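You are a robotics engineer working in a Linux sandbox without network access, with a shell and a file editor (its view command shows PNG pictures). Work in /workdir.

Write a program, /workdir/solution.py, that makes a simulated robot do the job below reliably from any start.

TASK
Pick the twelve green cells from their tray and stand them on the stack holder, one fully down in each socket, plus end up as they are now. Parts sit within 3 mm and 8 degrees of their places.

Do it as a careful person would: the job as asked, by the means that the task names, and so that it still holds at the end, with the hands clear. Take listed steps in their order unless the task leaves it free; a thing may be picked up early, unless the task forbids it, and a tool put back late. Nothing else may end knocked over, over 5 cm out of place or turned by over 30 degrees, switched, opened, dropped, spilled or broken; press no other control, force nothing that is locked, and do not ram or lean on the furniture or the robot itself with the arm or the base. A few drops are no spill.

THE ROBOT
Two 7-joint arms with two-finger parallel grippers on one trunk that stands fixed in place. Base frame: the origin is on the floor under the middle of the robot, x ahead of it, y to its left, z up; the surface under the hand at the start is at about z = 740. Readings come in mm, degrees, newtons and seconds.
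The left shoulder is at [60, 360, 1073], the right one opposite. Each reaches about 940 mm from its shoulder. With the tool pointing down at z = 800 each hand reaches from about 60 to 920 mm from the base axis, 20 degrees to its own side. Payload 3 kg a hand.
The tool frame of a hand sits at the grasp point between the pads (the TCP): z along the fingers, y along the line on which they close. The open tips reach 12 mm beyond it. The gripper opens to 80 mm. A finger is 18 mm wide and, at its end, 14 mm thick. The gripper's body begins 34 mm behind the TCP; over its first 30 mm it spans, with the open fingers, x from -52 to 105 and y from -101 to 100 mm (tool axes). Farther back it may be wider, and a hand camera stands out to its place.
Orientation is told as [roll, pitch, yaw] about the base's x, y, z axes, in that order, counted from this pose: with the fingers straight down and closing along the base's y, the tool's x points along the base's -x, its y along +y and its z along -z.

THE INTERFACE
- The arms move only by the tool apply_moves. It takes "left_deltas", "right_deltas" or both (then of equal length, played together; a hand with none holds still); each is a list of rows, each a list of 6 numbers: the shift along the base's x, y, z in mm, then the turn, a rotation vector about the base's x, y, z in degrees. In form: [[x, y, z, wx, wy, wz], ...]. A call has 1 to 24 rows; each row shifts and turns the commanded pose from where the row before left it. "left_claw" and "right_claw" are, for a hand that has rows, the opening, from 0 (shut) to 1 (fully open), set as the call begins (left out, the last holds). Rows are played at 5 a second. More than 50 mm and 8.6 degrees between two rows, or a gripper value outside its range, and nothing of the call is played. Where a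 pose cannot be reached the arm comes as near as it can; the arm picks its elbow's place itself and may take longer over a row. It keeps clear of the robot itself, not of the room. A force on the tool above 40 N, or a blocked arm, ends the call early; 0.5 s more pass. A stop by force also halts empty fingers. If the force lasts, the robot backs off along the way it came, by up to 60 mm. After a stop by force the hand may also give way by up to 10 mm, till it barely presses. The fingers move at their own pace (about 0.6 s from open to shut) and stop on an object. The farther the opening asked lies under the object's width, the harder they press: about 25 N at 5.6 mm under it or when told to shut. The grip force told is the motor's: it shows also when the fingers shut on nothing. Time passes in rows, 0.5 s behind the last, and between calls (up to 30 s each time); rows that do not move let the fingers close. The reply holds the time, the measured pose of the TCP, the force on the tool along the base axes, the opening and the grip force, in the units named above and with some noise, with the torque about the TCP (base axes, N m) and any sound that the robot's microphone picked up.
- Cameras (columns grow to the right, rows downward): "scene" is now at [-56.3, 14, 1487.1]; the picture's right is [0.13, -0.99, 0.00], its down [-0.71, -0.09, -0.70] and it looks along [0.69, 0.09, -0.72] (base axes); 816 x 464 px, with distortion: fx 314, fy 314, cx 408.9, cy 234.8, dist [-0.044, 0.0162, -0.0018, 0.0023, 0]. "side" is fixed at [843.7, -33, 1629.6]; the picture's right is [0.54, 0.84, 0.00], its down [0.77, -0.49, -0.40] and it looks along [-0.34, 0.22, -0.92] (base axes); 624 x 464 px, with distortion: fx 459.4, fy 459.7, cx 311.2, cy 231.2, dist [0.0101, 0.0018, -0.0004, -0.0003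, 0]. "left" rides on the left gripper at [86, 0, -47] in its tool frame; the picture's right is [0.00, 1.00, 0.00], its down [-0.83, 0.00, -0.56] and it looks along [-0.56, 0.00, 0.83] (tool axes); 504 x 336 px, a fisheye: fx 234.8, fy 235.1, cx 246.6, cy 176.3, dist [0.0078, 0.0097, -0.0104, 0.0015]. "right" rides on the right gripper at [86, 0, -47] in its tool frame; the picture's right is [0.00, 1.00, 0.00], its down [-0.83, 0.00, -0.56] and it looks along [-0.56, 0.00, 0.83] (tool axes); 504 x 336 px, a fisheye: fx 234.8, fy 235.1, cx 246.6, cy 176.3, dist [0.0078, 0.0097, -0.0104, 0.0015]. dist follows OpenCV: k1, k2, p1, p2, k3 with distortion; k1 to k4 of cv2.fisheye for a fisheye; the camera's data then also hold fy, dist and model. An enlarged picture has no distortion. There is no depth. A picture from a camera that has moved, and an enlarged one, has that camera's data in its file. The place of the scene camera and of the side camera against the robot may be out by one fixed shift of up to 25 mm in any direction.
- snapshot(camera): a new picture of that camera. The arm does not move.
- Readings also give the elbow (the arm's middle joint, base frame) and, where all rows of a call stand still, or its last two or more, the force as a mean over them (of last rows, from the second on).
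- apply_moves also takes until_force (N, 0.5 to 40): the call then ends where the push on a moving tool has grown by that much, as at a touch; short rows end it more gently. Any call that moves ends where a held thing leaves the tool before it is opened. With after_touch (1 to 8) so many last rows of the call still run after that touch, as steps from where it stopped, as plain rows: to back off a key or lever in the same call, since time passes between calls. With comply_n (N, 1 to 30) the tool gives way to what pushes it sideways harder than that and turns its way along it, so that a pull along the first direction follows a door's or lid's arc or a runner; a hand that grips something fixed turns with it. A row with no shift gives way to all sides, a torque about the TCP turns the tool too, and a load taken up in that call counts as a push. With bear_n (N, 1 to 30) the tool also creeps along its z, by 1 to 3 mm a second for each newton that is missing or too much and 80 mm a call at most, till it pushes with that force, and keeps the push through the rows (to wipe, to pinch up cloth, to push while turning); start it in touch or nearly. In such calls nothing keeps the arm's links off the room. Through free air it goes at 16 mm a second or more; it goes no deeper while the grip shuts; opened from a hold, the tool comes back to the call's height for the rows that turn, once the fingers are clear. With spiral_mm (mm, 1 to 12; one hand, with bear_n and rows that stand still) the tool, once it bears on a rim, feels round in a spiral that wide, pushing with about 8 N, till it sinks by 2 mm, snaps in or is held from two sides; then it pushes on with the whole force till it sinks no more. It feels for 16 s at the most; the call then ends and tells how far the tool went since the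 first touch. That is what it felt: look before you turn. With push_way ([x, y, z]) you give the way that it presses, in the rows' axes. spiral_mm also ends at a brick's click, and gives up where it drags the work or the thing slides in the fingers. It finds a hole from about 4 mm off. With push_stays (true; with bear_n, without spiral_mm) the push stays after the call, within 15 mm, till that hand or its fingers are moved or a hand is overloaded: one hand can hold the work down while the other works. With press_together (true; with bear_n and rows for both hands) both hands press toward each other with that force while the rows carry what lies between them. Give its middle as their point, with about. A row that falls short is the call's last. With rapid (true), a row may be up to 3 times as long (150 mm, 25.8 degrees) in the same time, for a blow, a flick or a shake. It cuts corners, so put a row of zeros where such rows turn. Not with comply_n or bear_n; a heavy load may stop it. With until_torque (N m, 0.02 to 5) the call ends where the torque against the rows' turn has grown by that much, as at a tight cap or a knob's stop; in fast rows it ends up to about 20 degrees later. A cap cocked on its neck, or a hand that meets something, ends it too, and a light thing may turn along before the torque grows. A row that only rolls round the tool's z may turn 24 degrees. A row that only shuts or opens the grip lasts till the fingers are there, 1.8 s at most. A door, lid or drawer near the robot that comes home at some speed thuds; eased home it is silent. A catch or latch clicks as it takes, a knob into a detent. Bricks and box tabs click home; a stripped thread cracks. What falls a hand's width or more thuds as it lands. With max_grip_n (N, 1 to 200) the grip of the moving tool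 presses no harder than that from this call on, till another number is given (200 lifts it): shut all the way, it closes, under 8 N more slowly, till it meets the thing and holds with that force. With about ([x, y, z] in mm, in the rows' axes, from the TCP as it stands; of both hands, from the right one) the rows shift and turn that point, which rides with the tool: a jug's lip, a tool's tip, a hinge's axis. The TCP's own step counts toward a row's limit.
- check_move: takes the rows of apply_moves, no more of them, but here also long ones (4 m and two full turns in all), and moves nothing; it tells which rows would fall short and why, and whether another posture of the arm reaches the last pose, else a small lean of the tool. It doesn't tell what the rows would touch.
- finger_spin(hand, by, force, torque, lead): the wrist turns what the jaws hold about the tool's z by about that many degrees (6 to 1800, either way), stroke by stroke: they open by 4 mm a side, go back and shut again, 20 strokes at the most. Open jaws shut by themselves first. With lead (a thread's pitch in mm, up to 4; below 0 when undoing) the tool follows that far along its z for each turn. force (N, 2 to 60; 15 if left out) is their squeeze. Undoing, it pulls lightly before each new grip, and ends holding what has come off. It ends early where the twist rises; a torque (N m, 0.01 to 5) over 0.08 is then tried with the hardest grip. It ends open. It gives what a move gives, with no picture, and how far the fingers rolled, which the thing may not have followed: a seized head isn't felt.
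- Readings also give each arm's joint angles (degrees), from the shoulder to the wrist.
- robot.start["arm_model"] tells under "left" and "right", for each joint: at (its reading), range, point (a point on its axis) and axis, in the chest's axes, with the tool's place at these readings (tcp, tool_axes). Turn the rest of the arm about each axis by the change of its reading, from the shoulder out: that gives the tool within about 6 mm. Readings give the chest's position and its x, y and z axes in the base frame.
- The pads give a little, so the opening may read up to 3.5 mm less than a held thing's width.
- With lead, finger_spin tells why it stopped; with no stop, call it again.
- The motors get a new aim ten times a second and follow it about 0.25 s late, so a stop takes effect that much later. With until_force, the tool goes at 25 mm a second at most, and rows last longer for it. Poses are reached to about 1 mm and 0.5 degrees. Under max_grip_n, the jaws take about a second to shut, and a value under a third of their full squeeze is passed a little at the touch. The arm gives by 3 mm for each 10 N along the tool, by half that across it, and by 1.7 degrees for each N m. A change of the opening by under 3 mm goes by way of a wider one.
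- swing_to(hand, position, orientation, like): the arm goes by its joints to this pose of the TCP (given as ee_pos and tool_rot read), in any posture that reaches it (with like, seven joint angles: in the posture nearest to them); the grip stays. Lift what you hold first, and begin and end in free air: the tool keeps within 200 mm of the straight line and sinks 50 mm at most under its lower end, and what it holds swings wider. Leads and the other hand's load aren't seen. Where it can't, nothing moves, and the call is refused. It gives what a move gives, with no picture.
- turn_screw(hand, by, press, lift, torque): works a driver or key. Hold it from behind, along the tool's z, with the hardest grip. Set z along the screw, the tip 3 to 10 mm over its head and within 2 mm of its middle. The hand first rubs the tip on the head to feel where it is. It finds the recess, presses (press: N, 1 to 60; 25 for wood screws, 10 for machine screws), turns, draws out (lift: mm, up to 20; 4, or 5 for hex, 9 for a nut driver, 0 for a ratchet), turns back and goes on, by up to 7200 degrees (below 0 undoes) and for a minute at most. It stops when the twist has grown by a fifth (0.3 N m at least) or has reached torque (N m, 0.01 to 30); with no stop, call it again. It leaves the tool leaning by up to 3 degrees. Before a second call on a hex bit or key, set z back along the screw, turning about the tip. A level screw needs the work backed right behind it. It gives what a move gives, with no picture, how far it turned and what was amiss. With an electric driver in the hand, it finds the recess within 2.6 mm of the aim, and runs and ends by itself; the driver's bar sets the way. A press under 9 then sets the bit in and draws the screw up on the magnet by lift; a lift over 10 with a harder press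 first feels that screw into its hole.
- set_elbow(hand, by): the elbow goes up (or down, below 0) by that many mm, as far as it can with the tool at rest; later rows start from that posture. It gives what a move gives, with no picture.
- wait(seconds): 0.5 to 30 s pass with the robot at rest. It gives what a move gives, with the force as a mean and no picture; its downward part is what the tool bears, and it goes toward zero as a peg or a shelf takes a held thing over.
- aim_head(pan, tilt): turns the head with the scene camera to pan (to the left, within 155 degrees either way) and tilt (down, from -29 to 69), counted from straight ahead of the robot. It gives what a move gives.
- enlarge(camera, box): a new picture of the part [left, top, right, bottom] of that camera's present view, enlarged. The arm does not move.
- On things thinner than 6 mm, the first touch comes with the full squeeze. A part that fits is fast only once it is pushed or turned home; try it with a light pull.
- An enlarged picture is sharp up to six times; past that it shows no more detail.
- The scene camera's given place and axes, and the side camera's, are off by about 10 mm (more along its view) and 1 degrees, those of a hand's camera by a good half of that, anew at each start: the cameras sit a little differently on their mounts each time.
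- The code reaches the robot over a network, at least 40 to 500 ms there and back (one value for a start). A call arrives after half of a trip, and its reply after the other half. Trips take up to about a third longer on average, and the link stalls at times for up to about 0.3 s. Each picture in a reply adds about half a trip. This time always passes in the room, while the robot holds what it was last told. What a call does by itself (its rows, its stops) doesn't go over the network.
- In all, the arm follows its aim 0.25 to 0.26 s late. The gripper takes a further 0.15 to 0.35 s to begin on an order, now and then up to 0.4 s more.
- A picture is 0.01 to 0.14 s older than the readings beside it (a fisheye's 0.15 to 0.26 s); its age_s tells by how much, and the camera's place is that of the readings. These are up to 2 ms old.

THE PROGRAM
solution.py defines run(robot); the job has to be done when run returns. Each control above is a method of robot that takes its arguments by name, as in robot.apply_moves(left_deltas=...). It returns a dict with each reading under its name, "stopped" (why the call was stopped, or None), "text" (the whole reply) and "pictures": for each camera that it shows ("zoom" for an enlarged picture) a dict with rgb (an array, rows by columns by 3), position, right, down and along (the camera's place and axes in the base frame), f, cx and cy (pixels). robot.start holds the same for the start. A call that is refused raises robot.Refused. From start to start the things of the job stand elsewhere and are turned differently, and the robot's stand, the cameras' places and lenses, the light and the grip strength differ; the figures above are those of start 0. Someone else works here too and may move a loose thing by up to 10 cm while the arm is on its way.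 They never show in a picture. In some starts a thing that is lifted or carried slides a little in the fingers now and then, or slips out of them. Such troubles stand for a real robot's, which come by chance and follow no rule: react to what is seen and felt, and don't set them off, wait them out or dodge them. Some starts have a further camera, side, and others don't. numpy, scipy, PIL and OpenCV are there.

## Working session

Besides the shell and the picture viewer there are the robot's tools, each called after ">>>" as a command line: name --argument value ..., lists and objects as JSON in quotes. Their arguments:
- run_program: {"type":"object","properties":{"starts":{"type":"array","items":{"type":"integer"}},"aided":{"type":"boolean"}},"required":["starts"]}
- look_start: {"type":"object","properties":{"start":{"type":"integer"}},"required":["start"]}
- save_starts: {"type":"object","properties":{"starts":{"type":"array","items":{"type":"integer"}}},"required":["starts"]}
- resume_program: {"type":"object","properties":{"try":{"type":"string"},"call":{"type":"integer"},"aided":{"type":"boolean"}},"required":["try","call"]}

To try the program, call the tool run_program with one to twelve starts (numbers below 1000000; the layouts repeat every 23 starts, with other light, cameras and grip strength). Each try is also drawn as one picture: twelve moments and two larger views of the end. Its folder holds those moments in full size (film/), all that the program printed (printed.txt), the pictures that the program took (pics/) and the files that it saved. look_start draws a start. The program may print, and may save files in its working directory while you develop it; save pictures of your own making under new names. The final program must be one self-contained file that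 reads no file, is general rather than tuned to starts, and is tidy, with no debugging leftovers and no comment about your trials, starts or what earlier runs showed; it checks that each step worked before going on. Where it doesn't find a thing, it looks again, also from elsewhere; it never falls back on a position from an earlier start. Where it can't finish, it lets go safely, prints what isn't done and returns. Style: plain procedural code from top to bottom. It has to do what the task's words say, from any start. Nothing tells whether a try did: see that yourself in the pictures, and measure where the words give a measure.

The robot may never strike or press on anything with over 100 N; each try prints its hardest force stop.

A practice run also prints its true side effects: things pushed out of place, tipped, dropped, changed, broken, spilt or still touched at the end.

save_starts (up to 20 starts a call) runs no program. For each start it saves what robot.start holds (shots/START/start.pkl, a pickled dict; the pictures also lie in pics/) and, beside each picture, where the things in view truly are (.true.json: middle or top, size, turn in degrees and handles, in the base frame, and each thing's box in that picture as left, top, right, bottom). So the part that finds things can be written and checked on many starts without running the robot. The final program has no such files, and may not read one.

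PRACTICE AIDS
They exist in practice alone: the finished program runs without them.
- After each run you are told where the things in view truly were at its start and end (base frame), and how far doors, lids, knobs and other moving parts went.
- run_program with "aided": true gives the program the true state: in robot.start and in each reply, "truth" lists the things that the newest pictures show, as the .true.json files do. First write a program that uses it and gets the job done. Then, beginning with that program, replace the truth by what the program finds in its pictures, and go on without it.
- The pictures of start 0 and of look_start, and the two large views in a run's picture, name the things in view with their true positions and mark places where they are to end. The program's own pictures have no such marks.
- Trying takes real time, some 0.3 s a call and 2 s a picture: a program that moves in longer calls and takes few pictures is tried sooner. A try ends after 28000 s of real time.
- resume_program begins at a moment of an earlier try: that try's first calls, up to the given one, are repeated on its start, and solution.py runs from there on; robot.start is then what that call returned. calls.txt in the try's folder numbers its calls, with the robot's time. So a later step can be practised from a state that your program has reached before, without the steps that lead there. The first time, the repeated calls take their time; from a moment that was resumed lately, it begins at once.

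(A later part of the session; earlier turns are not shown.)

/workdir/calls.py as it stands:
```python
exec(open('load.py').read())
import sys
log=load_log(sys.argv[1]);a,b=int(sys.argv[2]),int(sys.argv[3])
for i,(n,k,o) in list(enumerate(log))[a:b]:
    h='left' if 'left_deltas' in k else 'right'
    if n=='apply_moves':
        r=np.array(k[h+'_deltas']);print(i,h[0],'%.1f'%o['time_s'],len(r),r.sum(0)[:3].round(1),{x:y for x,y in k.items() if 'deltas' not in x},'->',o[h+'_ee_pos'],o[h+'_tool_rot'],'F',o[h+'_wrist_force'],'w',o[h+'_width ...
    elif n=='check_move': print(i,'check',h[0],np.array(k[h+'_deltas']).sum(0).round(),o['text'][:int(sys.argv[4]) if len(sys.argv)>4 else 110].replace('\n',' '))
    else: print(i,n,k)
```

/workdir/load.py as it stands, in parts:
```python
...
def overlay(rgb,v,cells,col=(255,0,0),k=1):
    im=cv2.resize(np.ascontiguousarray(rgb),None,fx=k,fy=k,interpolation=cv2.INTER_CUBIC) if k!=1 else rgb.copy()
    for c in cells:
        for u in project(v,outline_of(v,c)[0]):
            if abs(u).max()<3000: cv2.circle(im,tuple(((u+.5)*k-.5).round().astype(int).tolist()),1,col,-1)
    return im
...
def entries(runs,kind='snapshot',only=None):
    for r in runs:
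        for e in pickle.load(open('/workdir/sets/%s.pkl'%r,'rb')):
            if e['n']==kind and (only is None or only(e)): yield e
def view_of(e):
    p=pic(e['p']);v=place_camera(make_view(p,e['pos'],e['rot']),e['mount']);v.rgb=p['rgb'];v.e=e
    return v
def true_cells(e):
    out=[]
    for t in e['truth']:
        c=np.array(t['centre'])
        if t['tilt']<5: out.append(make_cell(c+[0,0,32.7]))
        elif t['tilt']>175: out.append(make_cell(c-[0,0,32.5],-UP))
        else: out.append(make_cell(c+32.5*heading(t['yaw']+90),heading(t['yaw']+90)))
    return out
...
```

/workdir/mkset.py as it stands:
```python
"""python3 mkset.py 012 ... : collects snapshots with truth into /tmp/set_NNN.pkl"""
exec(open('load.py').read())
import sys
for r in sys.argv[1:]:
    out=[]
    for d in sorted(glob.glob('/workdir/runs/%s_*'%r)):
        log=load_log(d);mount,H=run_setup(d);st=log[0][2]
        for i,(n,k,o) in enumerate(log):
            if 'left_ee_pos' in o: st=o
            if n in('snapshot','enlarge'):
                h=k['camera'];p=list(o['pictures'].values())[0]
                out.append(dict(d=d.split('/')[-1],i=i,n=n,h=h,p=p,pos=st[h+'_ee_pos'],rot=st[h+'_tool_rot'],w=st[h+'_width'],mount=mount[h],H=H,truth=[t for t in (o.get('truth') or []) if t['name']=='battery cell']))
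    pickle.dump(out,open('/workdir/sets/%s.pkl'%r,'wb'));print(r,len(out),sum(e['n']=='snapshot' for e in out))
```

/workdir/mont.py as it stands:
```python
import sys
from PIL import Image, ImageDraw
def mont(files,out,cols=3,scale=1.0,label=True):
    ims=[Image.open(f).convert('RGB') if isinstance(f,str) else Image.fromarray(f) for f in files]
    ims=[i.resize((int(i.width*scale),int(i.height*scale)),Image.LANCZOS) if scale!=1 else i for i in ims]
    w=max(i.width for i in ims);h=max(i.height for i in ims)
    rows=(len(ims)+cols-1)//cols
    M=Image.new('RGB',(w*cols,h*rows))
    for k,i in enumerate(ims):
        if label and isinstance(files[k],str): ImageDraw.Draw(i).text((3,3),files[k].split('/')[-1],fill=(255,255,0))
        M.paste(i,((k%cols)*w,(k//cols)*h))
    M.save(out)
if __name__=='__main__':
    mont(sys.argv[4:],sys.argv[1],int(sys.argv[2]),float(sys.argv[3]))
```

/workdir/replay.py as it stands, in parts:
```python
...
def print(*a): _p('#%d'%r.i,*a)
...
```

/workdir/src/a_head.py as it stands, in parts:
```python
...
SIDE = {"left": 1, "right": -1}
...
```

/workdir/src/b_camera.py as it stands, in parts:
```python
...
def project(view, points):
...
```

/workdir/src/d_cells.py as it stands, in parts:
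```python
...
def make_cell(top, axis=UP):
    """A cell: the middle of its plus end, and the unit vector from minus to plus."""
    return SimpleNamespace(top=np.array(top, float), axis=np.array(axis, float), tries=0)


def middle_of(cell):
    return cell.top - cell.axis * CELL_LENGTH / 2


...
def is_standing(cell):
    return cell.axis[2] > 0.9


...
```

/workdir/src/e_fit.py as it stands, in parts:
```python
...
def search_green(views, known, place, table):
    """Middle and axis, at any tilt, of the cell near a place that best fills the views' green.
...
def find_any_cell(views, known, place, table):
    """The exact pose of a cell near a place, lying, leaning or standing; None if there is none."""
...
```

```bash
cd /workdir && python3 calls.py runs/014_start13 566 600 260 | cut -c1-330 | sed -n '1,6p;18,22p;30,34p'; echo; python3 calls.py runs/014_start14 488 514 200 | cut -c1-250 | sed -n '1,3p;16,30p'; cat replay.py
```

```text
566 r 968.6 3 [ 24.9   4.7 -69.7] {'until_force': 4.0} -> [885.2, -204.6, 819.6] [0.3, 19.9, -168.8] F [0.0, -0.3, 0.3] w 34.4 
567 enlarge {'camera': 'right', 'box': [183, 177, 296, 290]}
568 r 971.0 3 [  9.8   2.4 -26.4] {'until_force': 4.0} -> [894.2, -200.8, 794.0] [0.3, 19.9, -168.8] F [0.1, 0.5, -0.5] w 34.4 
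569 r 972.8 4 [0. 0. 0.] {'right_claw': 0.0} -> [894.2, -200.7, 793.9] [0.3, 19.9, -168.8] F [-1.0, 0.2, -0.1] w 17.6 
570 check r [-254. -139.   -1.   -0.    0.   -9.] right hand would fall short: row 4 (row 4: joint 3, 7 at its end (1 is at the shoulder); short by 39.0 mm and 1.0 degrees; another posture of the arm reaches the last pose)
571 check r [-254. -159.   -1.    0.    0.  -11.] right hand would fall short: row 4 (row 4: joint 3, 7 at its end (1 is at the shoulder); short by 39.0 mm and 1.0 degrees; another posture of the arm reaches the last pose)
583 check r [-314.  -99.   -1.   -0.    0.   -4.] right hand would fall short: row 5 (row 5: joint 3, 7 at its end (1 is at the shoulder); short by 61.0 mm and 1.0 degrees; another posture of the arm reaches the last pose)
584 check r [-334.    1.   -1.   -0.    0.    7.] right hand would fall short: row 5 (row 5: joint 3, 7 at its end (1 is at the shoulder); short by 61.0 mm and 1.0 degrees; another posture of the arm reaches the last pose)
585 check r [-194. -159.   -1.    0.    0.  -11.] right hand would fall short: row 4 (row 4: joint 3, 7 at its end (1 is at the shoulder); short by 13.0 mm and 1.0 degrees; another posture of the arm reaches the last pose)
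586 check r [-274.  -19.   -1.   -0.    0.    3.] right hand would fall short: row 4 (row 4: joint 3, 7 at its end (1 is at the shoulder); short by 48.0 mm and 1.0 degrees; another posture of the arm reaches the last pose)
587 check r [-274.    1.   -1.   -0.    0.    5.] right hand would fall short: row 4 (row 4: joint 3, 7 at its end (1 is at the shoulder); short by 38.0 mm and 1.0 degrees; another posture of the arm reaches the last pose)
595 check r [-274.  -79.   -1.   -0.    0.   -3.] right hand would fall short: row 4 (row 4: joint 3, 7 at its end (1 is at the shoulder); short by 51.0 mm and 1.0 degrees; another posture of the arm reaches the last pose)
596 check r [-274.   61.   -1.   -0.    0.   11.] right hand would fall short: row 4 (row 4: joint 3, 7 at its end (1 is at the shoulder); short by 36.0 mm and 1.0 degrees; another posture of the arm reaches the last pose)
597 check r [-274.   81.   -1.   -0.    0.   12.] right hand would fall short: row 4 (row 4: joint 3, 7 at its end (1 is at the shoulder); short by 26.0 mm and 1.0 degrees; another posture of the arm reaches the last pose)
598 check r [-274.  -99.   -1.   -0.    0.   -5.] right hand would fall short: row 4 (row 4: joint 3, 7 at its end (1 is at the shoulder); short by 51.0 mm and 1.0 degrees; another posture of the arm reaches the last pose)
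599 check r [-234. -159.   -1.    0.    0.  -11.] right hand would fall short: row 4 (row 4: joint 3, 7 at its end (1 is at the shoulder); short by 36.0 mm and 1.0 degrees; another posture of the arm reaches the last pose)

488 r 859.2 2 [-0.9  0.1 -1.2] {'until_force': 4.0} -> [882.2, -27.8, 797.4] [-0.3, 41.9, -168.2] F [-0.3, -1.2, -0.4] w 34.2 
489 r 861.3 4 [0. 0. 0.] {'right_claw': 0.0} -> [882.3, -27.9, 797.8] [-0.4, 41.9, -168.2] F [1.0, -0.4, 0.0] w 17.2 
490 check r [-305.  -53.   -0.   -0.    0.    6.] right hand would fall short: row 3 (row 3: joint 3, 7 at its end (1 is at the shoulder); short by 136.0 mm and 3.0 degrees; another posture of the arm reaches the last pose)
503 check r [-325.    6.   -0.   -0.    0.   12.] right hand would fall short: row 3 (row 3: joint 3, 7 at its end (1 is at the shoulder); short by 142.0 mm and 7.0 degrees; another posture of the arm reaches the last pose)
504 check r [-325. -113.   -0.   -0.    0.    2.] right hand would fall short: row 5 (row 5: joint 6 at its end (1 is at the shoulder); short by 58.0 mm and 0.0 degrees; another posture of the arm reaches the last pose)
505 check r [ -85. -192.   -0.   -0.    0.  -11.] every row is in reach
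506 r 868.4 12 [ -85.2 -192.1  106.5] {} -> [795.8, -219.3, 903.5] [-0.2, 42.2, -179.7] F [-0.4, 0.8, 0.0] w 17.2 
507 snapshot {'camera': 'right'}
508 enlarge {'camera': 'right', 'box': [188, 215, 309, 336]}
509 r 871.0 3 [ 0.2 -0.1  0. ] {} -> [796.1, -219.6, 903.5] [-0.8, 42.0, 179.9] F [0.5, -0.1, -1.3] w 17.2 
510 r 873.3 14 [   0.     0.  -114.8] {'until_force': 3.0} -> [799.2, -218.0, 871.3] [-0.5, 41.6, -179.9] F [0.4, -0.6, 0.2] w 17.2 
511 check r [-182.  -22.  -73.    0.   -0.    1.] right hand would fall short: row 1, 3 (row 1: joint 3, 7 at its end (1 is at the shoulder); short by 165.0 mm and 1.0 degrees; another posture of the arm reaches the last pose)
512 check r [-182.  -42.  -73.    0.   -0.   -1.] right hand would fall short: row 1, 3 (row 1: joint 3, 7 at its end (1 is at the shoulder); short by 168.0 mm and 2.0 degrees; another posture of the arm reaches the last pose)
513 check r [-202.  -22.  -73.    0.   -0.    1.] right hand would fall short: row 1, 3 (row 1: joint 3, 7 at its end (1 is at the shoulder); short by 187.0 mm and 2.0 degrees; another posture of the arm reaches the last pose)
"""python3 replay.py rundir : feed the logged replies to the present code"""
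import sys
exec(open('load.py').read())
r=Replay(load_log(sys.argv[1]));_p=print
def print(*a): _p('#%d'%r.i,*a)
try: run(r)
except StopIteration as e: _p('diverged',e)
```

```bash
cd /workdir && python3 - <<'E'
exec(open('load.py').read())
for d in sorted(glob.glob('runs/012_*'))+['runs/014_start13','runs/014_start14','runs/014_start12']:
    log=pickle.load(open(d+'/log.pkl','rb'))
    J={h:np.array([o[h+'_joint angles'] for n,k,o in log if h+'_joint angles' in o]) for h in SIDE}
    E={h:np.array([o[h+'_elbow'] for n,k,o in log if h+'_elbow' in o]) for h in SIDE}
    print(d[5:],'R',J['right'].min(0).round(),J['right'].max(0).round(),E['right'][:,2].min(),'L j3',J['left'][:,2].min(),J['left'][:,2].max())
for d,a,b in(('runs/014_start13',545,570),('runs/014_start14',470,511)):
    log=pickle.load(open(d+'/log.pkl','rb'))
    for i in range(a,b):
        n,k,o=log[i]
        if n=='apply_moves' and 'right_deltas' in k and np.abs(k['right_deltas']).sum()>30: print(i,np.round(o['right_ee_pos']),np.round(o['right_tool_rot']),np.round(o['right_joint angles']),np.round(o['right_elbow']))
E
```

```text
012_start1 R [ -44.  -23.   -9.   46. -129.    2. -163.] [ 27.  81.  53. 154.   6.  78.  73.] 1056.1 L j3 -31.2 27.2
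012_start10 R [ -56.  -26.    4.   46.  -56.   22. -128.] [ 26.  68.  57. 154.  16.  91.  75.] 1125.2 L j3 -19.0 86.1
012_start15 R [ -67.  -29.    1.   44.  -77.   18. -156.] [ 16.  81.  64. 154.  23.  82.  74.] 1073.8 L j3 -24.0 56.0
012_start16 R [-150.  -77.   -0.   44.  -57.  -11. -209.] [ 14.  60. 163. 160.  68. 127.  71.] 1077.3 L j3 -29.6 21.9
012_start2 R [ -69.  -36.    5.   44.  -63.   26. -125.] [ 20.  72.  64. 154.  27.  91.  77.] 1102.2 L j3 -36.4 29.6
012_start20 R [ -52.  -25.   -2.   45.  -80.   15. -159.] [ 20.  82.  57. 154.  13.  82.  78.] 1062.3 L j3 -32.6 21.0
012_start3 R [ -63.  -27.    5.   44. -146.   16. -149.] [ 19.  89.  67. 154.  20.  83.  88.] 1025.1 L j3 -42.2 20.7
012_start4 R [ -53.  -26.    3.   44.  -94.   17. -152.] [ 29.  84.  51. 154.  15.  89.  72.] 1046.8 L j3 -17.9 53.5
012_start5 R [-142.  -77.   -0.   48.  -58.    5. -209.] [ 22.  69. 153. 166.  70. 124. 115.] 1090.9 L j3 -16.5 159.6
012_start6 R [ -53.  -25.   -2.   44.  -94.   16. -156.] [ 24.  87.  49. 154.  14.  82.  71.] 1035.2 L j3 -28.0 37.1
012_start8 R [ -16.  -24.  -20.   44.  -56.   23. -129.] [ 51.  58.  34. 154.   3.  78.  73.] 1169.7 L j3 -18.1 61.5
012_start9 R [-151.  -80.    6.   46.  -57.   12. -209.] [ 25.  72. 164. 154.  61.  83.  73.] 1058.3 L j3 -139.2 30.3
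014_start13 R [-160.  -85.  -10.   42.  -99.  -33. -210.] [ 19.  71. 164. 160.  68.  94. 117.] 1029.1 L j3 -24.1 75.3
014_start14 R [-150.  -82.   -1.   45.  -87.   -6. -209.] [ 24.  64. 164. 155. 103. 123. 118.] 1043.8 L j3 -16.8 74.6
014_start12 R [-153.  -84.    2.   42.  -99.    8. -209.] [ 20.  73. 137. 164. 102. 125. 117.] 1066.1 L j3 -45.1 63.7
546 [ 559. -180.  838.] [ 0. -0. -0.] [-98. -41. 119. 127.  55.  44. -16.] [ 162. -133. 1286.]
551 [ 757. -223.  906.] [0. 0. 0.] [-129.  -56.  123.   84.   49.   67.  -13.] [ 293. -181. 1213.]
553 [ 754. -226.  843.] [0. 0. 0.] [-131.  -60.  128.   85.   52.   62.  -15.] [ 304. -177. 1192.]
558 [ 741. -217.  894.] [0. 0. 0.] [-126.  -55.  123.   88.   49.   64.  -14.] [ 281. -170. 1220.]
561 [ 848. -208.  889.] [  0.  18. 170.] [-140.  -60.  137.   72.   39.   46. -174.] [ 329. -206. 1178.]
562 [ 862. -207.  889.] [   0.   20. -169.] [-146.  -58.  145.   70.   41.   42. -200.] [ 337. -228. 1183.]
566 [ 885. -205.  820.] [   0.   20. -169.] [-150.  -72.  144.   56.   45.   43. -198.] [ 360. -238. 1108.]
568 [ 894. -201.  794.] [   0.   20. -169.] [-152.  -79.  142.   47.   48.   45. -196.] [ 367. -249. 1069.]
474 [ 687. -116.  895.] [0. 0. 0.] [-108.  -59.  114.   94.   58.   68.  -10.] [ 223. -109. 1210.]
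479 [780. -59. 891.] [  0.  34. 154.] [-115.  -62.  129.   85.   24.   32. -132.] [ 247. -114. 1182.]
480 [803. -44. 890.] [   0.   42. -168.] [-138.  -51.  160.   90.   20.    1. -177.] [ 298. -186. 1212.]
485 [864. -31. 820.] [   0.   42. -168.] [-144.  -71.  159.   62.   22.    9. -175.] [ 340. -190. 1103.]
487 [883. -28. 800.] [   0.   42. -168.] [-145.  -81.  155.   47.   25.   14. -174.] [ 346. -204. 1045.]
506 [ 796. -219.  904.] [  -0.   42. -180.] [-147.  -42.  161.  103.   44.   -4. -201.] [ 301. -234. 1258.]
510 [ 799. -218.  871.] [  -0.   42. -180.] [-148.  -46.  164.   99.   52.   -5. -209.] [ 313. -232. 1236.]
```

```bash
cd /workdir && python3 mkset.py 014 && cat > t20.py <<'E'
"""all studies of a set: refit offline, compare with truth"""
exec(open('load.py').read())
import sys,builtins
from multiprocessing import Pool
from mont import mont
print=lambda *a:None
def one(E):
    V=[view_of(e) for e in E];T=true_cells(E[-1]);tr=E[-1]['truth']
    px=lambda c:sum(np.linalg.norm(project(v,middle_of(c))/v.light.shape[::-1]-.5) for v in V)
    L=[(c,t) for c,t in zip(T,tr) if 5<=t['tilt']]
    if not L: return None
    c,t=min(L,key=lambda x:px(x[0]));m=np.array(t['centre'])
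    known=[k for k in T if is_standing(k)]
    mid,ax=search_green(V,known,m+[8,-6,0],740)
    s=find_any_cell(V,known,m+[8,-6,0],740)
    err=s and np.linalg.norm(middle_of(s)-m)
    ok=s is not None and err<2.5 and abs(np.degrees(np.arccos(s.axis[2]))-t['tilt'])<6
    ims=[] if ok else [cv2.resize(overlay(v.rgb,v,[s or make_cell(mid+32.5*ax,ax)]),(330,330)) for v in V]
    return E[0]['d'],E[-1]['i'],ok,m,t['tilt'],mid.round(),s and s.axis.round(2),err,ims
if __name__=='__main__':
    G=[]
    for r in sys.argv[1:]:
        En={(e['d'],e['i']):e for e in entries([r],'enlarge')}
        for d in sorted({k[0] for k in En}):
            n=0
            for l in open('runs/'+d+'/dev.txt'):
                if ' study ' in l:
                    i=int(l.split()[0][1:]);ids=sorted(k[1] for k in En if k[0]==d and k[1]<=i)[-3:];n+=1
                    if n<4 or d!='014_start9':G.append([En[d,j] for j in ids])
    R=[r for r in Pool(2).map(one,G) if r];ims=[]
    builtins.print(len(R),sum(r[2] for r in R))
    for r in R:
        if not r[2]: builtins.print(r[:8]);ims+=r[8]
    if ims:mont(ims[:12],'/tmp/m.png',6,.75)
E
python3 t20.py 014
```

```text
014 2147 1007
75 74
('014_start11', 100, np.False_, array([ 607., -242.,  753.]), 98, array([ 607., -241.,  757.]), array([0.99, 0.12, 0.1 ]), np.float64(0.3760542743668051))
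```

View /tmp/m.png

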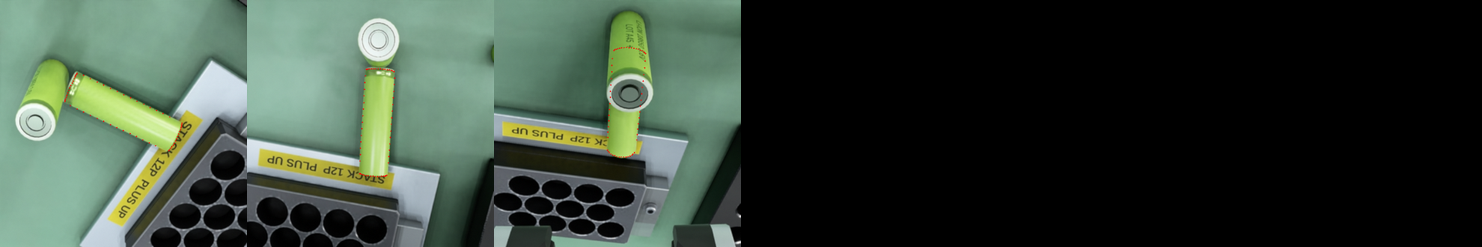

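```bash
cd /workdir && wc -l src/* && cat build.sh && cat src/a_head.py src/b_camera.py src/c_holder.py
```

```text
   50 src/a_head.py
  122 src/b_camera.py
   65 src/c_holder.py
  119 src/d_cells.py
  103 src/e_fit.py
  188 src/g_move.py
  149 src/h_look.py
  192 src/j_take.py
  173 src/k_put.py
   90 src/m_run.py
 1251 total
#!/bin/bash
# build.sh [experiment file]
cd /workdir; cat src/[a-y]_*.py $1 devwrap.py > solution.py; python3 -m pyflakes solution.py 2>/dev/null | head; python3 -c "import ast;ast.parse(open('solution.py').read())"; wc -l solution.py
"""Stand the twelve green cells, plus end up, in the sockets of the stack holder.

The sockets lie so close together that no finger fits between two cells. Each
cell is therefore held by its top few millimetres, felt into its socket and let
go just before the fingertips meet its neighbours. Cells that the inserting
hand cannot take from straight above (far away, or lying) are first stood on a
free spot of the table.

Lengths are in mm, angles in degrees, forces in N. A pose is x, y, z, roll,
pitch, yaw of a hand's TCP; its yaw is counted on, not wrapped.
"""
from itertools import islice
from types import SimpleNamespace

import cv2
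import numpy as np
from scipy.ndimage import distance_transform_edt, gaussian_filter1d, map_coordinates
from scipy.optimize import least_squares
from scipy.spatial.transform import Rotation

# The parts.
CELL_RADIUS = 9.0
CELL_LENGTH = 65.0
GROOVE_RADIUS = 7.4         # the dark line inside the white ring of the plus end
BEVEL = 0.5                 # how far short of its ends a cell's green side stops
SOCKET_RADIUS = 9.5
SOCKET_DEPTH = 14.0
HOLDER_HEIGHT = 30.0
SOCKETS = np.array([[18.0 * row, 20.5 * (place - (1.75 if row == 0 else 1.25)), 0.0]
                    for row in (-1, 0, 1) for place in range(4)])
TABLE_GUESS = 740.0

# The robot.
SIDE = {"left": 1, "right": -1}
TOOL_DOWN = np.diag([-1.0, 1.0, -1.0])
UP = np.array([0.0, 0.0, 1.0])
TIP = 12.3                  # from the TCP to the fingertips
FULL_OPENING = 80.0
WRIST_BACK, WRIST_ASIDE = 207.0, 88.0
WRIST_REACH = (215.0, 716.0)

# The work.
CARRY_HEIGHT = 165.0        # of the TCP over the table
TOP_GRIP = 8.0              # how much of a cell the fingers cover to insert it
ELBOW_ROOM = 125.0          # the hand needs this much room round a lying cell
OPEN_TO_TAKE = 34.0
OPEN_TO_LEAVE = 25.0
LOW_THINGS = 32.0           # height taken for the tray and the holder
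TALL_THINGS = 130.0         # and for anything else on the table
FLOOR_STEP = 5.0            # of the map of the bare table


# ---------------------------------------------------------------- geometry

def unit(vector):
    return vector / np.linalg.norm(vector, axis=-1, keepdims=True)


def heading(angle):
    """Level unit vectors at these angles from the base's x."""
    angle = np.radians(angle)
    return np.stack([np.cos(angle), np.sin(angle), 0 * angle], -1)


def bearing(vector):
    return np.degrees(np.arctan2(vector[1], vector[0]))


def gap(a, b):
    """Distance as seen from above."""
    return np.linalg.norm(np.asarray(a)[..., :2] - np.asarray(b)[..., :2], axis=-1)


def tool_axes(angles):
    return Rotation.from_euler("xyz", angles, degrees=True).as_matrix() @ TOOL_DOWN


def socket_places(holder):
    """Middles of the socket mouths, for a holder given as x, y, z, yaw."""
    return holder[:3] + Rotation.from_euler("z", holder[3], degrees=True).apply(SOCKETS)


# ---------------------------------------------------------------- pictures

def make_view(picture, position, angles):
    """A hand camera's picture as colour cues, and the tool pose it was taken from.

    Colours are judged against the green mat, which takes out the camera's colour cast."""
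    rgb = np.asarray(picture["rgb"], np.float32)
    red, green, blue = cv2.split(cv2.GaussianBlur(rgb, (0, 0), 0.6) + 8)
    mat = (red < 0.88 * green) & (blue > 0.65 * green) & (green > 50)
    redness, blueness = (tint / (np.median(tint[mat]) if mat.mean() > 0.03 else usual)
                         for tint, usual in ((red / green, 0.75), (blue / green, 0.87)))
    light = green / max(np.median(green), 60)
    return SimpleNamespace(
        tcp=np.array(position), axes=tool_axes(angles),
        focal=np.array([picture["f"], picture.get("fy", picture["f"])]),
        centre=np.array([picture["cx"], picture["cy"]]),
        fisheye=picture["dist"] if picture.get("model") == "fisheye" else None,
        light=np.log(green), grey=light, chroma=light * (1 - blue / green),
        white=np.log(light * (redness + blueness) / 2) + np.clip(1.5 * np.log(redness * blueness), 0, 0.33),
        lime=np.clip((0.91 - blueness) / 0.29, 0, 1) * np.clip((1.24 - redness) / 0.1, 0, 1),
        bare=(abs(blueness - 1) < 0.15) & (abs(redness - 1) < 0.13) & (green > 40))


def place_camera(view, mount):
    """Give a view its camera's place and axes, from the camera's mount on the tool."""
    view.eye = view.tcp + view.axes @ mount[0]
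    view.look = view.axes @ mount[1]
    return view


def fisheye_stretch(view, angle):
    return 1 + sum(k * angle ** (2 * n + 2) for n, k in enumerate(view.fisheye))


def project(view, points):
    local = (points - view.eye) @ view.look
    if view.fisheye is None:
        flat = local[..., :2] / np.maximum(local[..., 2:], 1e-3)
    else:
        radius = np.linalg.norm(local[..., :2], axis=-1, keepdims=True) + 1e-9
        angle = np.minimum(np.arctan2(radius, local[..., 2:]), 1.4)
        flat = local[..., :2] / radius * angle * fisheye_stretch(view, angle)
    return view.centre + view.focal * flat


def sample(view, image, points, outside=np.nan):
    """Values of one of the view's cue images where these points of the room show."""
    pixels = project(view, points)
    return map_coordinates(np.asarray(image, np.float32), [pixels[..., 1], pixels[..., 0]],
                           order=1, cval=outside)


def level_grid(middle, half, step, z):
    """Points of a level square; the first index runs along x, the second along y."""
    span = np.arange(-half, half + step / 2, step)
    x, y = np.meshgrid(middle[0] + span, middle[1] + span, indexing="ij")
    return np.dstack([x, y, np.full_like(x, z)])


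def in_clear_view(view, points, slant=50):
    """Which points show well: not too slanted, off the picture's edge, not behind a finger.

    A lower slant limit also keeps farther from the edge and the fingers."""
    ray = points - view.eye
    along_tool = ray @ view.axes
    size = np.array(view.light.shape[::-1])
    pixels = abs(project(view, points) - size / 2) + 1.5 * (60 - slant)
    return ((gap(points, view.eye) < -ray[..., 2] * np.tan(np.radians(slant)))
            & (-along_tool[..., 0] < along_tool[..., 2] * np.tan(np.radians(slant - 3)))
            & (pixels < size / 2 - 4).all(-1) & (np.linalg.norm(pixels, axis=-1) < size[0] / 2))


def edge_offsets(view, image, starts, ways, reach, least):
    """Where a cue falls most sharply along short lines through starts, and which lines had that."""
    steps = np.linspace(-reach, reach, 61)
    profile = sample(view, image, starts[:, None] + steps[:, None] * ways[:, None])
    seen = np.isfinite(profile).all(1)
    spacing = steps[1] - steps[0]
    fall = -gaussian_filter1d(np.nan_to_num(profile), 0.3 / spacing, axis=1, order=1) / spacing
    best = fall[:, 1:-1].argmax(1) + 1
    before, peak, after = (fall[np.arange(len(best)), best + k] for k in (-1, 0, 1))
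    found = seen & (peak > least) & (peak >= before) & (peak >= after)
    return steps[best] + spacing * (after - before) / (2 * (2 * peak - before - after) + 1e-9), found


def off_centre(view, sights, centre, normal):
    """How far from a circle's centre sight lines meet the circle's plane."""
    rays = sights @ view.look.T
    length = ((centre - view.eye) @ normal) / (rays @ normal)
    return np.linalg.norm(view.eye + rays * length[:, None] - centre, axis=1)


# ---------------------------------------------------------------- seeing the holder

def match_holder(view, middle, half, step, z, yaws):
    """Best match of the socket pattern near a place: its score and x, y, z, yaw."""
    grid = level_grid(middle, half, step, z)
    image = np.exp(sample(view, view.light, grid, outside=4.5) / 2)
    patch = level_grid((0, 0), 54, step, 0)
    rim = len(patch) // 2
    best = (-1.0, None)
    for yaw in yaws:
        holes = gap(patch[:, :, None], socket_places(np.array([0, 0, 0, yaw]))).min(2)
        face = (abs(patch @ heading(yaw)) < 30) & (abs(patch @ heading(yaw + 90)) < 48)
        pattern = np.clip((holes - SOCKET_RADIUS) / 3 + 0.5, 0, 1)
        pattern = (face * (pattern - pattern[face].mean())).astype(np.float32)
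        weight = (face / face.sum()).astype(np.float32)
        mean, square, product = (cv2.matchTemplate(a, b, cv2.TM_CCORR) for a, b in
                                 ((image, weight), (image ** 2, weight), (image, pattern)))
        spread = np.sqrt(np.maximum(square - mean ** 2, 0) + 0.3)
        score = product / (spread * face.sum() * pattern[face].std())
        i, j = np.unravel_index(score.argmax(), score.shape)
        if score[i, j] > best[0]:
            best = (score[i, j], np.r_[grid[i + rim, j + rim], yaw])
    return best


def socket_edges(view, holder, reach):
    """Sight lines to the rims of the sockets, and the socket that each belongs to."""
    index = np.repeat(np.arange(len(SOCKETS)), 24)
    ways = heading(np.arange(len(index)) * 15.0)
    starts = socket_places(holder)[index] + SOCKET_RADIUS * ways
    offset, found = edge_offsets(view, -view.light, starts, ways, reach, 0.4)
    sights = unit((starts + offset[:, None] * ways - view.eye) @ view.look)
    return sights[found], index[found]


def shifted_mount(mount, change):
    turn = Rotation.from_rotvec(change[3:6], degrees=True).as_matrix()
    return mount[0] + change[:3], turn @ mount[1]


def fit_mount(views, mount, holder, holder_known):
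    """Fit the camera's mount, and the holder's pose unless known, to the socket rims.

    Gives both and the share of all rim points that agree with them."""
    def unpack(x):
        return shifted_mount(mount, x), holder + x[6:10]

    def misfit(x):
        trial_mount, trial_holder = unpack(x)
        places = socket_places(trial_holder)
        errors = [off_centre(place_camera(view, trial_mount), sights, places[index], UP)
                  - SOCKET_RADIUS - x[10] for view, (sights, index) in zip(views, edges)]
        return np.concatenate(errors + [x * stiffness])

    stiffness = np.array([0.01] * 3 + [0.1] * 3 + [100 if holder_known else 0.001] * 4 + [1])
    edges = [socket_edges(place_camera(view, mount), view.holder, 3.0) for view in views]
    x = np.zeros(11)
    for loss, scale in (("soft_l1", 1.0), ("cauchy", 0.2), ("cauchy", 0.2)):
        x = least_squares(misfit, x, loss=loss, f_scale=scale).x
        new_mount, new_holder = unpack(x)
        edges = [socket_edges(place_camera(view, new_mount), new_holder, 1.5) for view in views]
    agreeing = np.sum(abs(misfit(x)[:-len(x)]) < 0.5) / (len(views) * len(SOCKETS) * 24)
    return new_mount, new_holder, agreeing
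```

```bash
cd /workdir && cat src/d_cells.py src/e_fit.py
```

```text
# ---------------------------------------------------------------- seeing the cells

def make_cell(top, axis=UP):
    """A cell: the middle of its plus end, and the unit vector from minus to plus."""
    return SimpleNamespace(top=np.array(top, float), axis=np.array(axis, float), tries=0)


def middle_of(cell):
    return cell.top - cell.axis * CELL_LENGTH / 2


def turned_round(cell):
    return make_cell(cell.top - CELL_LENGTH * cell.axis, -cell.axis)


def is_standing(cell):
    return cell.axis[2] > 0.9


def cross_axes(axis):
    first = unit(np.cross(axis, UP if abs(axis[2]) < 0.7 else heading(0)))
    return first, np.cross(axis, first)


def circle_ways(axis, count):
    """Unit vectors all round an axis."""
    return heading(np.arange(count) * 360 / count)[:, :2] @ np.array(cross_axes(axis))


def outline_mask(view, cells, margin):
    """The pixels that these cells cover."""
    mask = np.zeros(view.light.shape, np.uint8)
    for cell in cells:
        pixels = project(view, around_cell(cell, margin)).clip(-2000, 2000).round().astype(np.int32)
        cv2.fillConvexPoly(mask, cv2.convexHull(pixels), 1)
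    return mask


def find_rings(view, middle, half, step):
    """Middles of the white rings that show at one height around a place, the clearest first."""
    grid = level_grid(middle, half, step, middle[2])
    image = sample(view, view.white, grid, outside=0.0)
    rises = []
    for way in heading(np.arange(12) * 30.0) / step:
        ring, beyond = (cv2.warpAffine(image, np.float32([[1, 0, -r * way[1]], [0, 1, -r * way[0]]]),
                                       image.shape) for r in (8.0, 10.8))
        rises.append(np.clip(ring - beyond, -0.3, 0.4))
    score = np.mean(rises, 0) - 0.5 * np.std(rises, 0)
    peaks = (score == cv2.dilate(score, np.ones((int(15 / step) | 1,) * 2))) & (score > 0.08)
    return grid[peaks][np.argsort(-score[peaks])]


def green_on_ring(view, cell):
    """How green the rim of a cell's top face is: it is white at the plus end, green at the other."""
    return sample(view, view.lime, cell.top + 8.1 * circle_ways(cell.axis, 16), 0.5).mean()


def is_plus_end(view, top):
    """Whether a ring is that of a standing cell: white, and either on top of a green side
    or, where that does not show, distinct all round."""
    inner, outer, beyond = (sample(view, view.white, top + r * circle_ways(UP, 16), -1) for r in (7.6, 8.4, 11.3))
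    ring = np.maximum(inner, outer)
    near_side = heading(bearing(view.eye - top) + np.array([-25.0, 0.0, 25.0]))
    flank = top + CELL_RADIUS * near_side[:, None] - np.linspace(9, 42, 6)[:, None] * UP
    return (np.percentile(ring, 20) > -0.05 and green_on_ring(view, make_cell(top)) < 0.4
            and (np.percentile(ring - beyond, 25) > 0.06 and sample(view, view.lime, flank, 0).mean() > 0.75
                 or min(ring - beyond) > 0.3 and np.ptp(ring) < 0.65))


def find_standing(view, z):
    """Standing cells with their tops at about the height z."""
    cells = []
    for top in find_rings(view, np.r_[view.eye[:2], z], round(min(1.5 * (view.eye[2] - z), 360)), 1.0):
        if (in_clear_view(view, top, 54) and all(gap(top, cell.top) > 16 for cell in cells)
                and is_plus_end(view, top)):
            cells.append(make_cell(top))
    return cells


def plus_evidence(view, cell):
    """How much a cell's top looks like the plus end, which has a darker band and a white ring."""
    sight = unit(view.eye - cell.top)
    side = unit(np.cross(cell.axis, sight))
    ways = unit(np.cross(side, cell.axis) + np.linspace(-0.8, 0.8, 7)[:, None] * side)
    band, body = (np.median(sample(view, view.light, cell.top + CELL_RADIUS * ways[:, None]
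                                   - np.linspace(*depths, 5)[:, None] * cell.axis, 0))
                  for depths in ((2, 4.5), (7.5, 11)))
    return np.clip(body - band, -0.4, 0.4) + max(sight @ cell.axis - 0.15, 0) * (1 - 2 * green_on_ring(view, cell))


def lying_pattern(patch, angle):
    """Weights that add up green on a lying cell and take off green around it."""
    along, across = abs(patch @ heading(angle)), abs(patch @ heading(angle + 90))
    inside = np.clip(np.minimum(CELL_LENGTH / 2 - along, CELL_RADIUS - across) / 2 + 0.5, 0, 1)
    around = (along < CELL_LENGTH / 2 + 8) & (across < CELL_RADIUS + 8)
    return ((inside - 0.3 * around * (1 - inside)) / inside.sum()).astype(np.float32)


def find_lying(view, table, standing):
    """Lying cells, found in the green that no standing cell explains; either end may be plus."""
    z = table + CELL_RADIUS
    grid = level_grid(view.eye, round(min(1.5 * (view.eye[2] - z), 440)), 2.0, z)
    image = sample(view, view.lime * (1 - outline_mask(view, standing, 2.5)), grid, outside=0.0)
    patch = level_grid((0, 0), 46, 2.0, 0)
    angles = np.arange(0, 180, 7.5)
    cells = []
    while cv2.blur(image, (7, 7)).max() > 0.5:
        scores = np.array([cv2.filter2D(image, -1, lying_pattern(patch, a)) for a in angles])
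        k, i, j = np.unravel_index(scores.argmax(), scores.shape)
        if scores[k, i, j] < 0.4:
            break
        middle, axis = grid[i, j], heading(angles[k])
        image[(abs((grid - middle) @ axis) < 42)
              & (abs((grid - middle) @ np.cross(UP, axis)) < 13)] = 0
        if in_clear_view(view, middle, 48):
            cells.append(make_cell(middle + axis * CELL_LENGTH / 2, axis))
    return cells


def outline_of(view, cell):
    """Points on a cell's edges in a view, the outward ways there, and which lie on the groove.

    The groove is the dark line inside the white ring; all other points bound the green."""
    toward = view.eye - cell.top
    above = toward @ cell.axis
    toward = toward - above * cell.axis
    facing = CELL_RADIUS / np.linalg.norm(toward)
    toward = unit(toward)
    side = np.cross(cell.axis, toward)
    ways = circle_ways(cell.axis, 40)
    near = ways @ toward - min(facing, 1)
    flanks = np.repeat(unit(facing * toward + np.array([side, -side])), 14, 0)
    parts = [(ways[(near < -0.1) & (above > 25)], GROOVE_RADIUS, 0.0, 0),
             (ways[near > 0.25], CELL_RADIUS, BEVEL, 1),
             (ways[near > 0.25 if above > -CELL_LENGTH else near < -0.25], CELL_RADIUS, CELL_LENGTH - BEVEL, -1),
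             (flanks, CELL_RADIUS, np.tile(np.linspace(8, 61, 14), 2)[:, None], None)]
    points, outward = [], []
    for ways, radius, depth, end in parts:
        points.append(cell.top - depth * cell.axis + radius * ways)
        tangent = cell.axis if end is None else np.cross(cell.axis, ways)
        normal = unit(np.cross(tangent, points[-1] - view.eye))
        outward.append(normal * np.sign(np.sum(normal * (end * cell.axis if end else ways), 1))[:, None])
    return np.vstack(points), np.vstack(outward), np.repeat(range(4), [len(p) for p in points])


def fit_cell(views, cell, stiffness, reaches=(3.0, 1.5, 1.0)):
    """Fit a cell's pose to its edges, and tell what share of them was found there.

    stiffness is a 6 x 6 matrix that holds the shift of the top, and the turn, near the guess.
    A seventh unknown takes up the blur, which makes the green seem wider or narrower."""
    stiffness = np.pad(stiffness, (0, 1)) + np.diag([0] * 6 + [10])
    fitted, total = cell, np.zeros(7)
    for reach in reaches:
        slopes, offsets, count = [], [], 0
        for view in views:
            points, outward, parts = outline_of(view, fitted)
            green = parts > 0
            points = points + total[6] * outward * green[:, None]
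            count += len(points)
            for part, cue in ((~green, -view.grey), (green, view.chroma)):
                offset, found = edge_offsets(view, cue, points[part], outward[part], reach, 0.06)
                lever = np.radians(np.cross(points[part] - fitted.top, outward[part]))
                slopes.append(np.c_[outward[part], lever, green[part]][found])
                offsets.append(offset[found])
        slopes, offsets = np.vstack(slopes), np.concatenate(offsets)
        step = np.zeros(7)
        for scale in np.geomspace(reach, reach / 5, 6):
            weight = 1 / (1 + ((slopes @ step - offsets) / scale) ** 2)
            step = np.linalg.solve((slopes.T * weight) @ slopes + stiffness,
                                   (slopes.T * weight) @ offsets - stiffness @ total)
        total += step
        fitted = make_cell(cell.top + total[:3],
                           Rotation.from_rotvec(total[3:6], degrees=True).apply(cell.axis))
    return fitted, np.sum(abs(slopes @ step - offsets) < 0.5) / count


def best_fit(views, guesses, stiffness):
    """Fit from several guesses; a later guess must do clearly better than an earlier one."""
    best = (guesses[0], 0.0)
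    for guess in guesses:
        cell, share = fit_cell(views, guess, stiffness)
        if share > best[1] + 0.04:
            best = (cell, share)
        if share > 0.88:
            break
    return best


def search_green(views, known, place, table):
    """Middle and axis, at any tilt, of the cell near a place that best fills the views' green.

    The green of known cells is left out. Random poses are tried, then ever nearer the best."""
    greens = [view.lime * (1 - outline_mask(view, known, 1.5)) for view in views]
    random = np.random.default_rng(0)
    middles = np.r_[place[:2], table + 50] + random.uniform(-1, 1, (24000, 3)) * [35, 35, 42]
    axes = unit(random.normal(size=middles.shape))
    probes = np.array([(along, across, front, weight) for along in np.linspace(-30, 30, 7) for across, front, weight
                       in ((0, 9, 1), (-6.5, 6, 1), (6.5, 6, 1), (-12, 0, -0.7), (12, 0, -0.7))]
                      + [(along, 0, 9, -1.5) for along in (-42, -36, 36, 42)])
    for spread in (4.0, 3.0, 2.0, 1.0, 0.5, 0.0):
        score = -gap(middles, place) / 40
        for view, green in zip(views, greens):
            side = unit(np.cross(axes, view.eye - middles))
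            points = middles[:, None] + probes[:, :3] @ np.stack([axes, side, np.cross(side, axes)], 1)
            score += sample(view, green, points, 0) @ probes[:, 3]
        best = np.repeat(np.argsort(-score)[:40], 40)
        middles = middles[best] + spread * random.normal(size=(len(best), 3))
        axes = unit(axes[best] + spread / 25 * random.normal(size=(len(best), 3)))
    return middles[0], axes[0]


def find_any_cell(views, known, place, table):
    """The exact pose of a cell near a place, lying, leaning or standing; None if there is none."""
    middle, axis = search_green(views, known, place, table)
    guesses = [make_cell(middle + reach * way, way) for reach in (35, 32.5, 30) for way in (axis, -axis)]
    cell, share = best_fit(views, guesses, np.diag([0.05] * 6))
    print("study", middle_of(cell).round(1), cell.axis.round(2), round(share, 2), [np.round([plus_evidence(v, end) for v in views], 2) for end in (cell, turned_round(cell))])  # DEV
    if share < 0.5:
        return None
    return max(cell, turned_round(cell), key=lambda end: sum(plus_evidence(view, end) for view in views))
```

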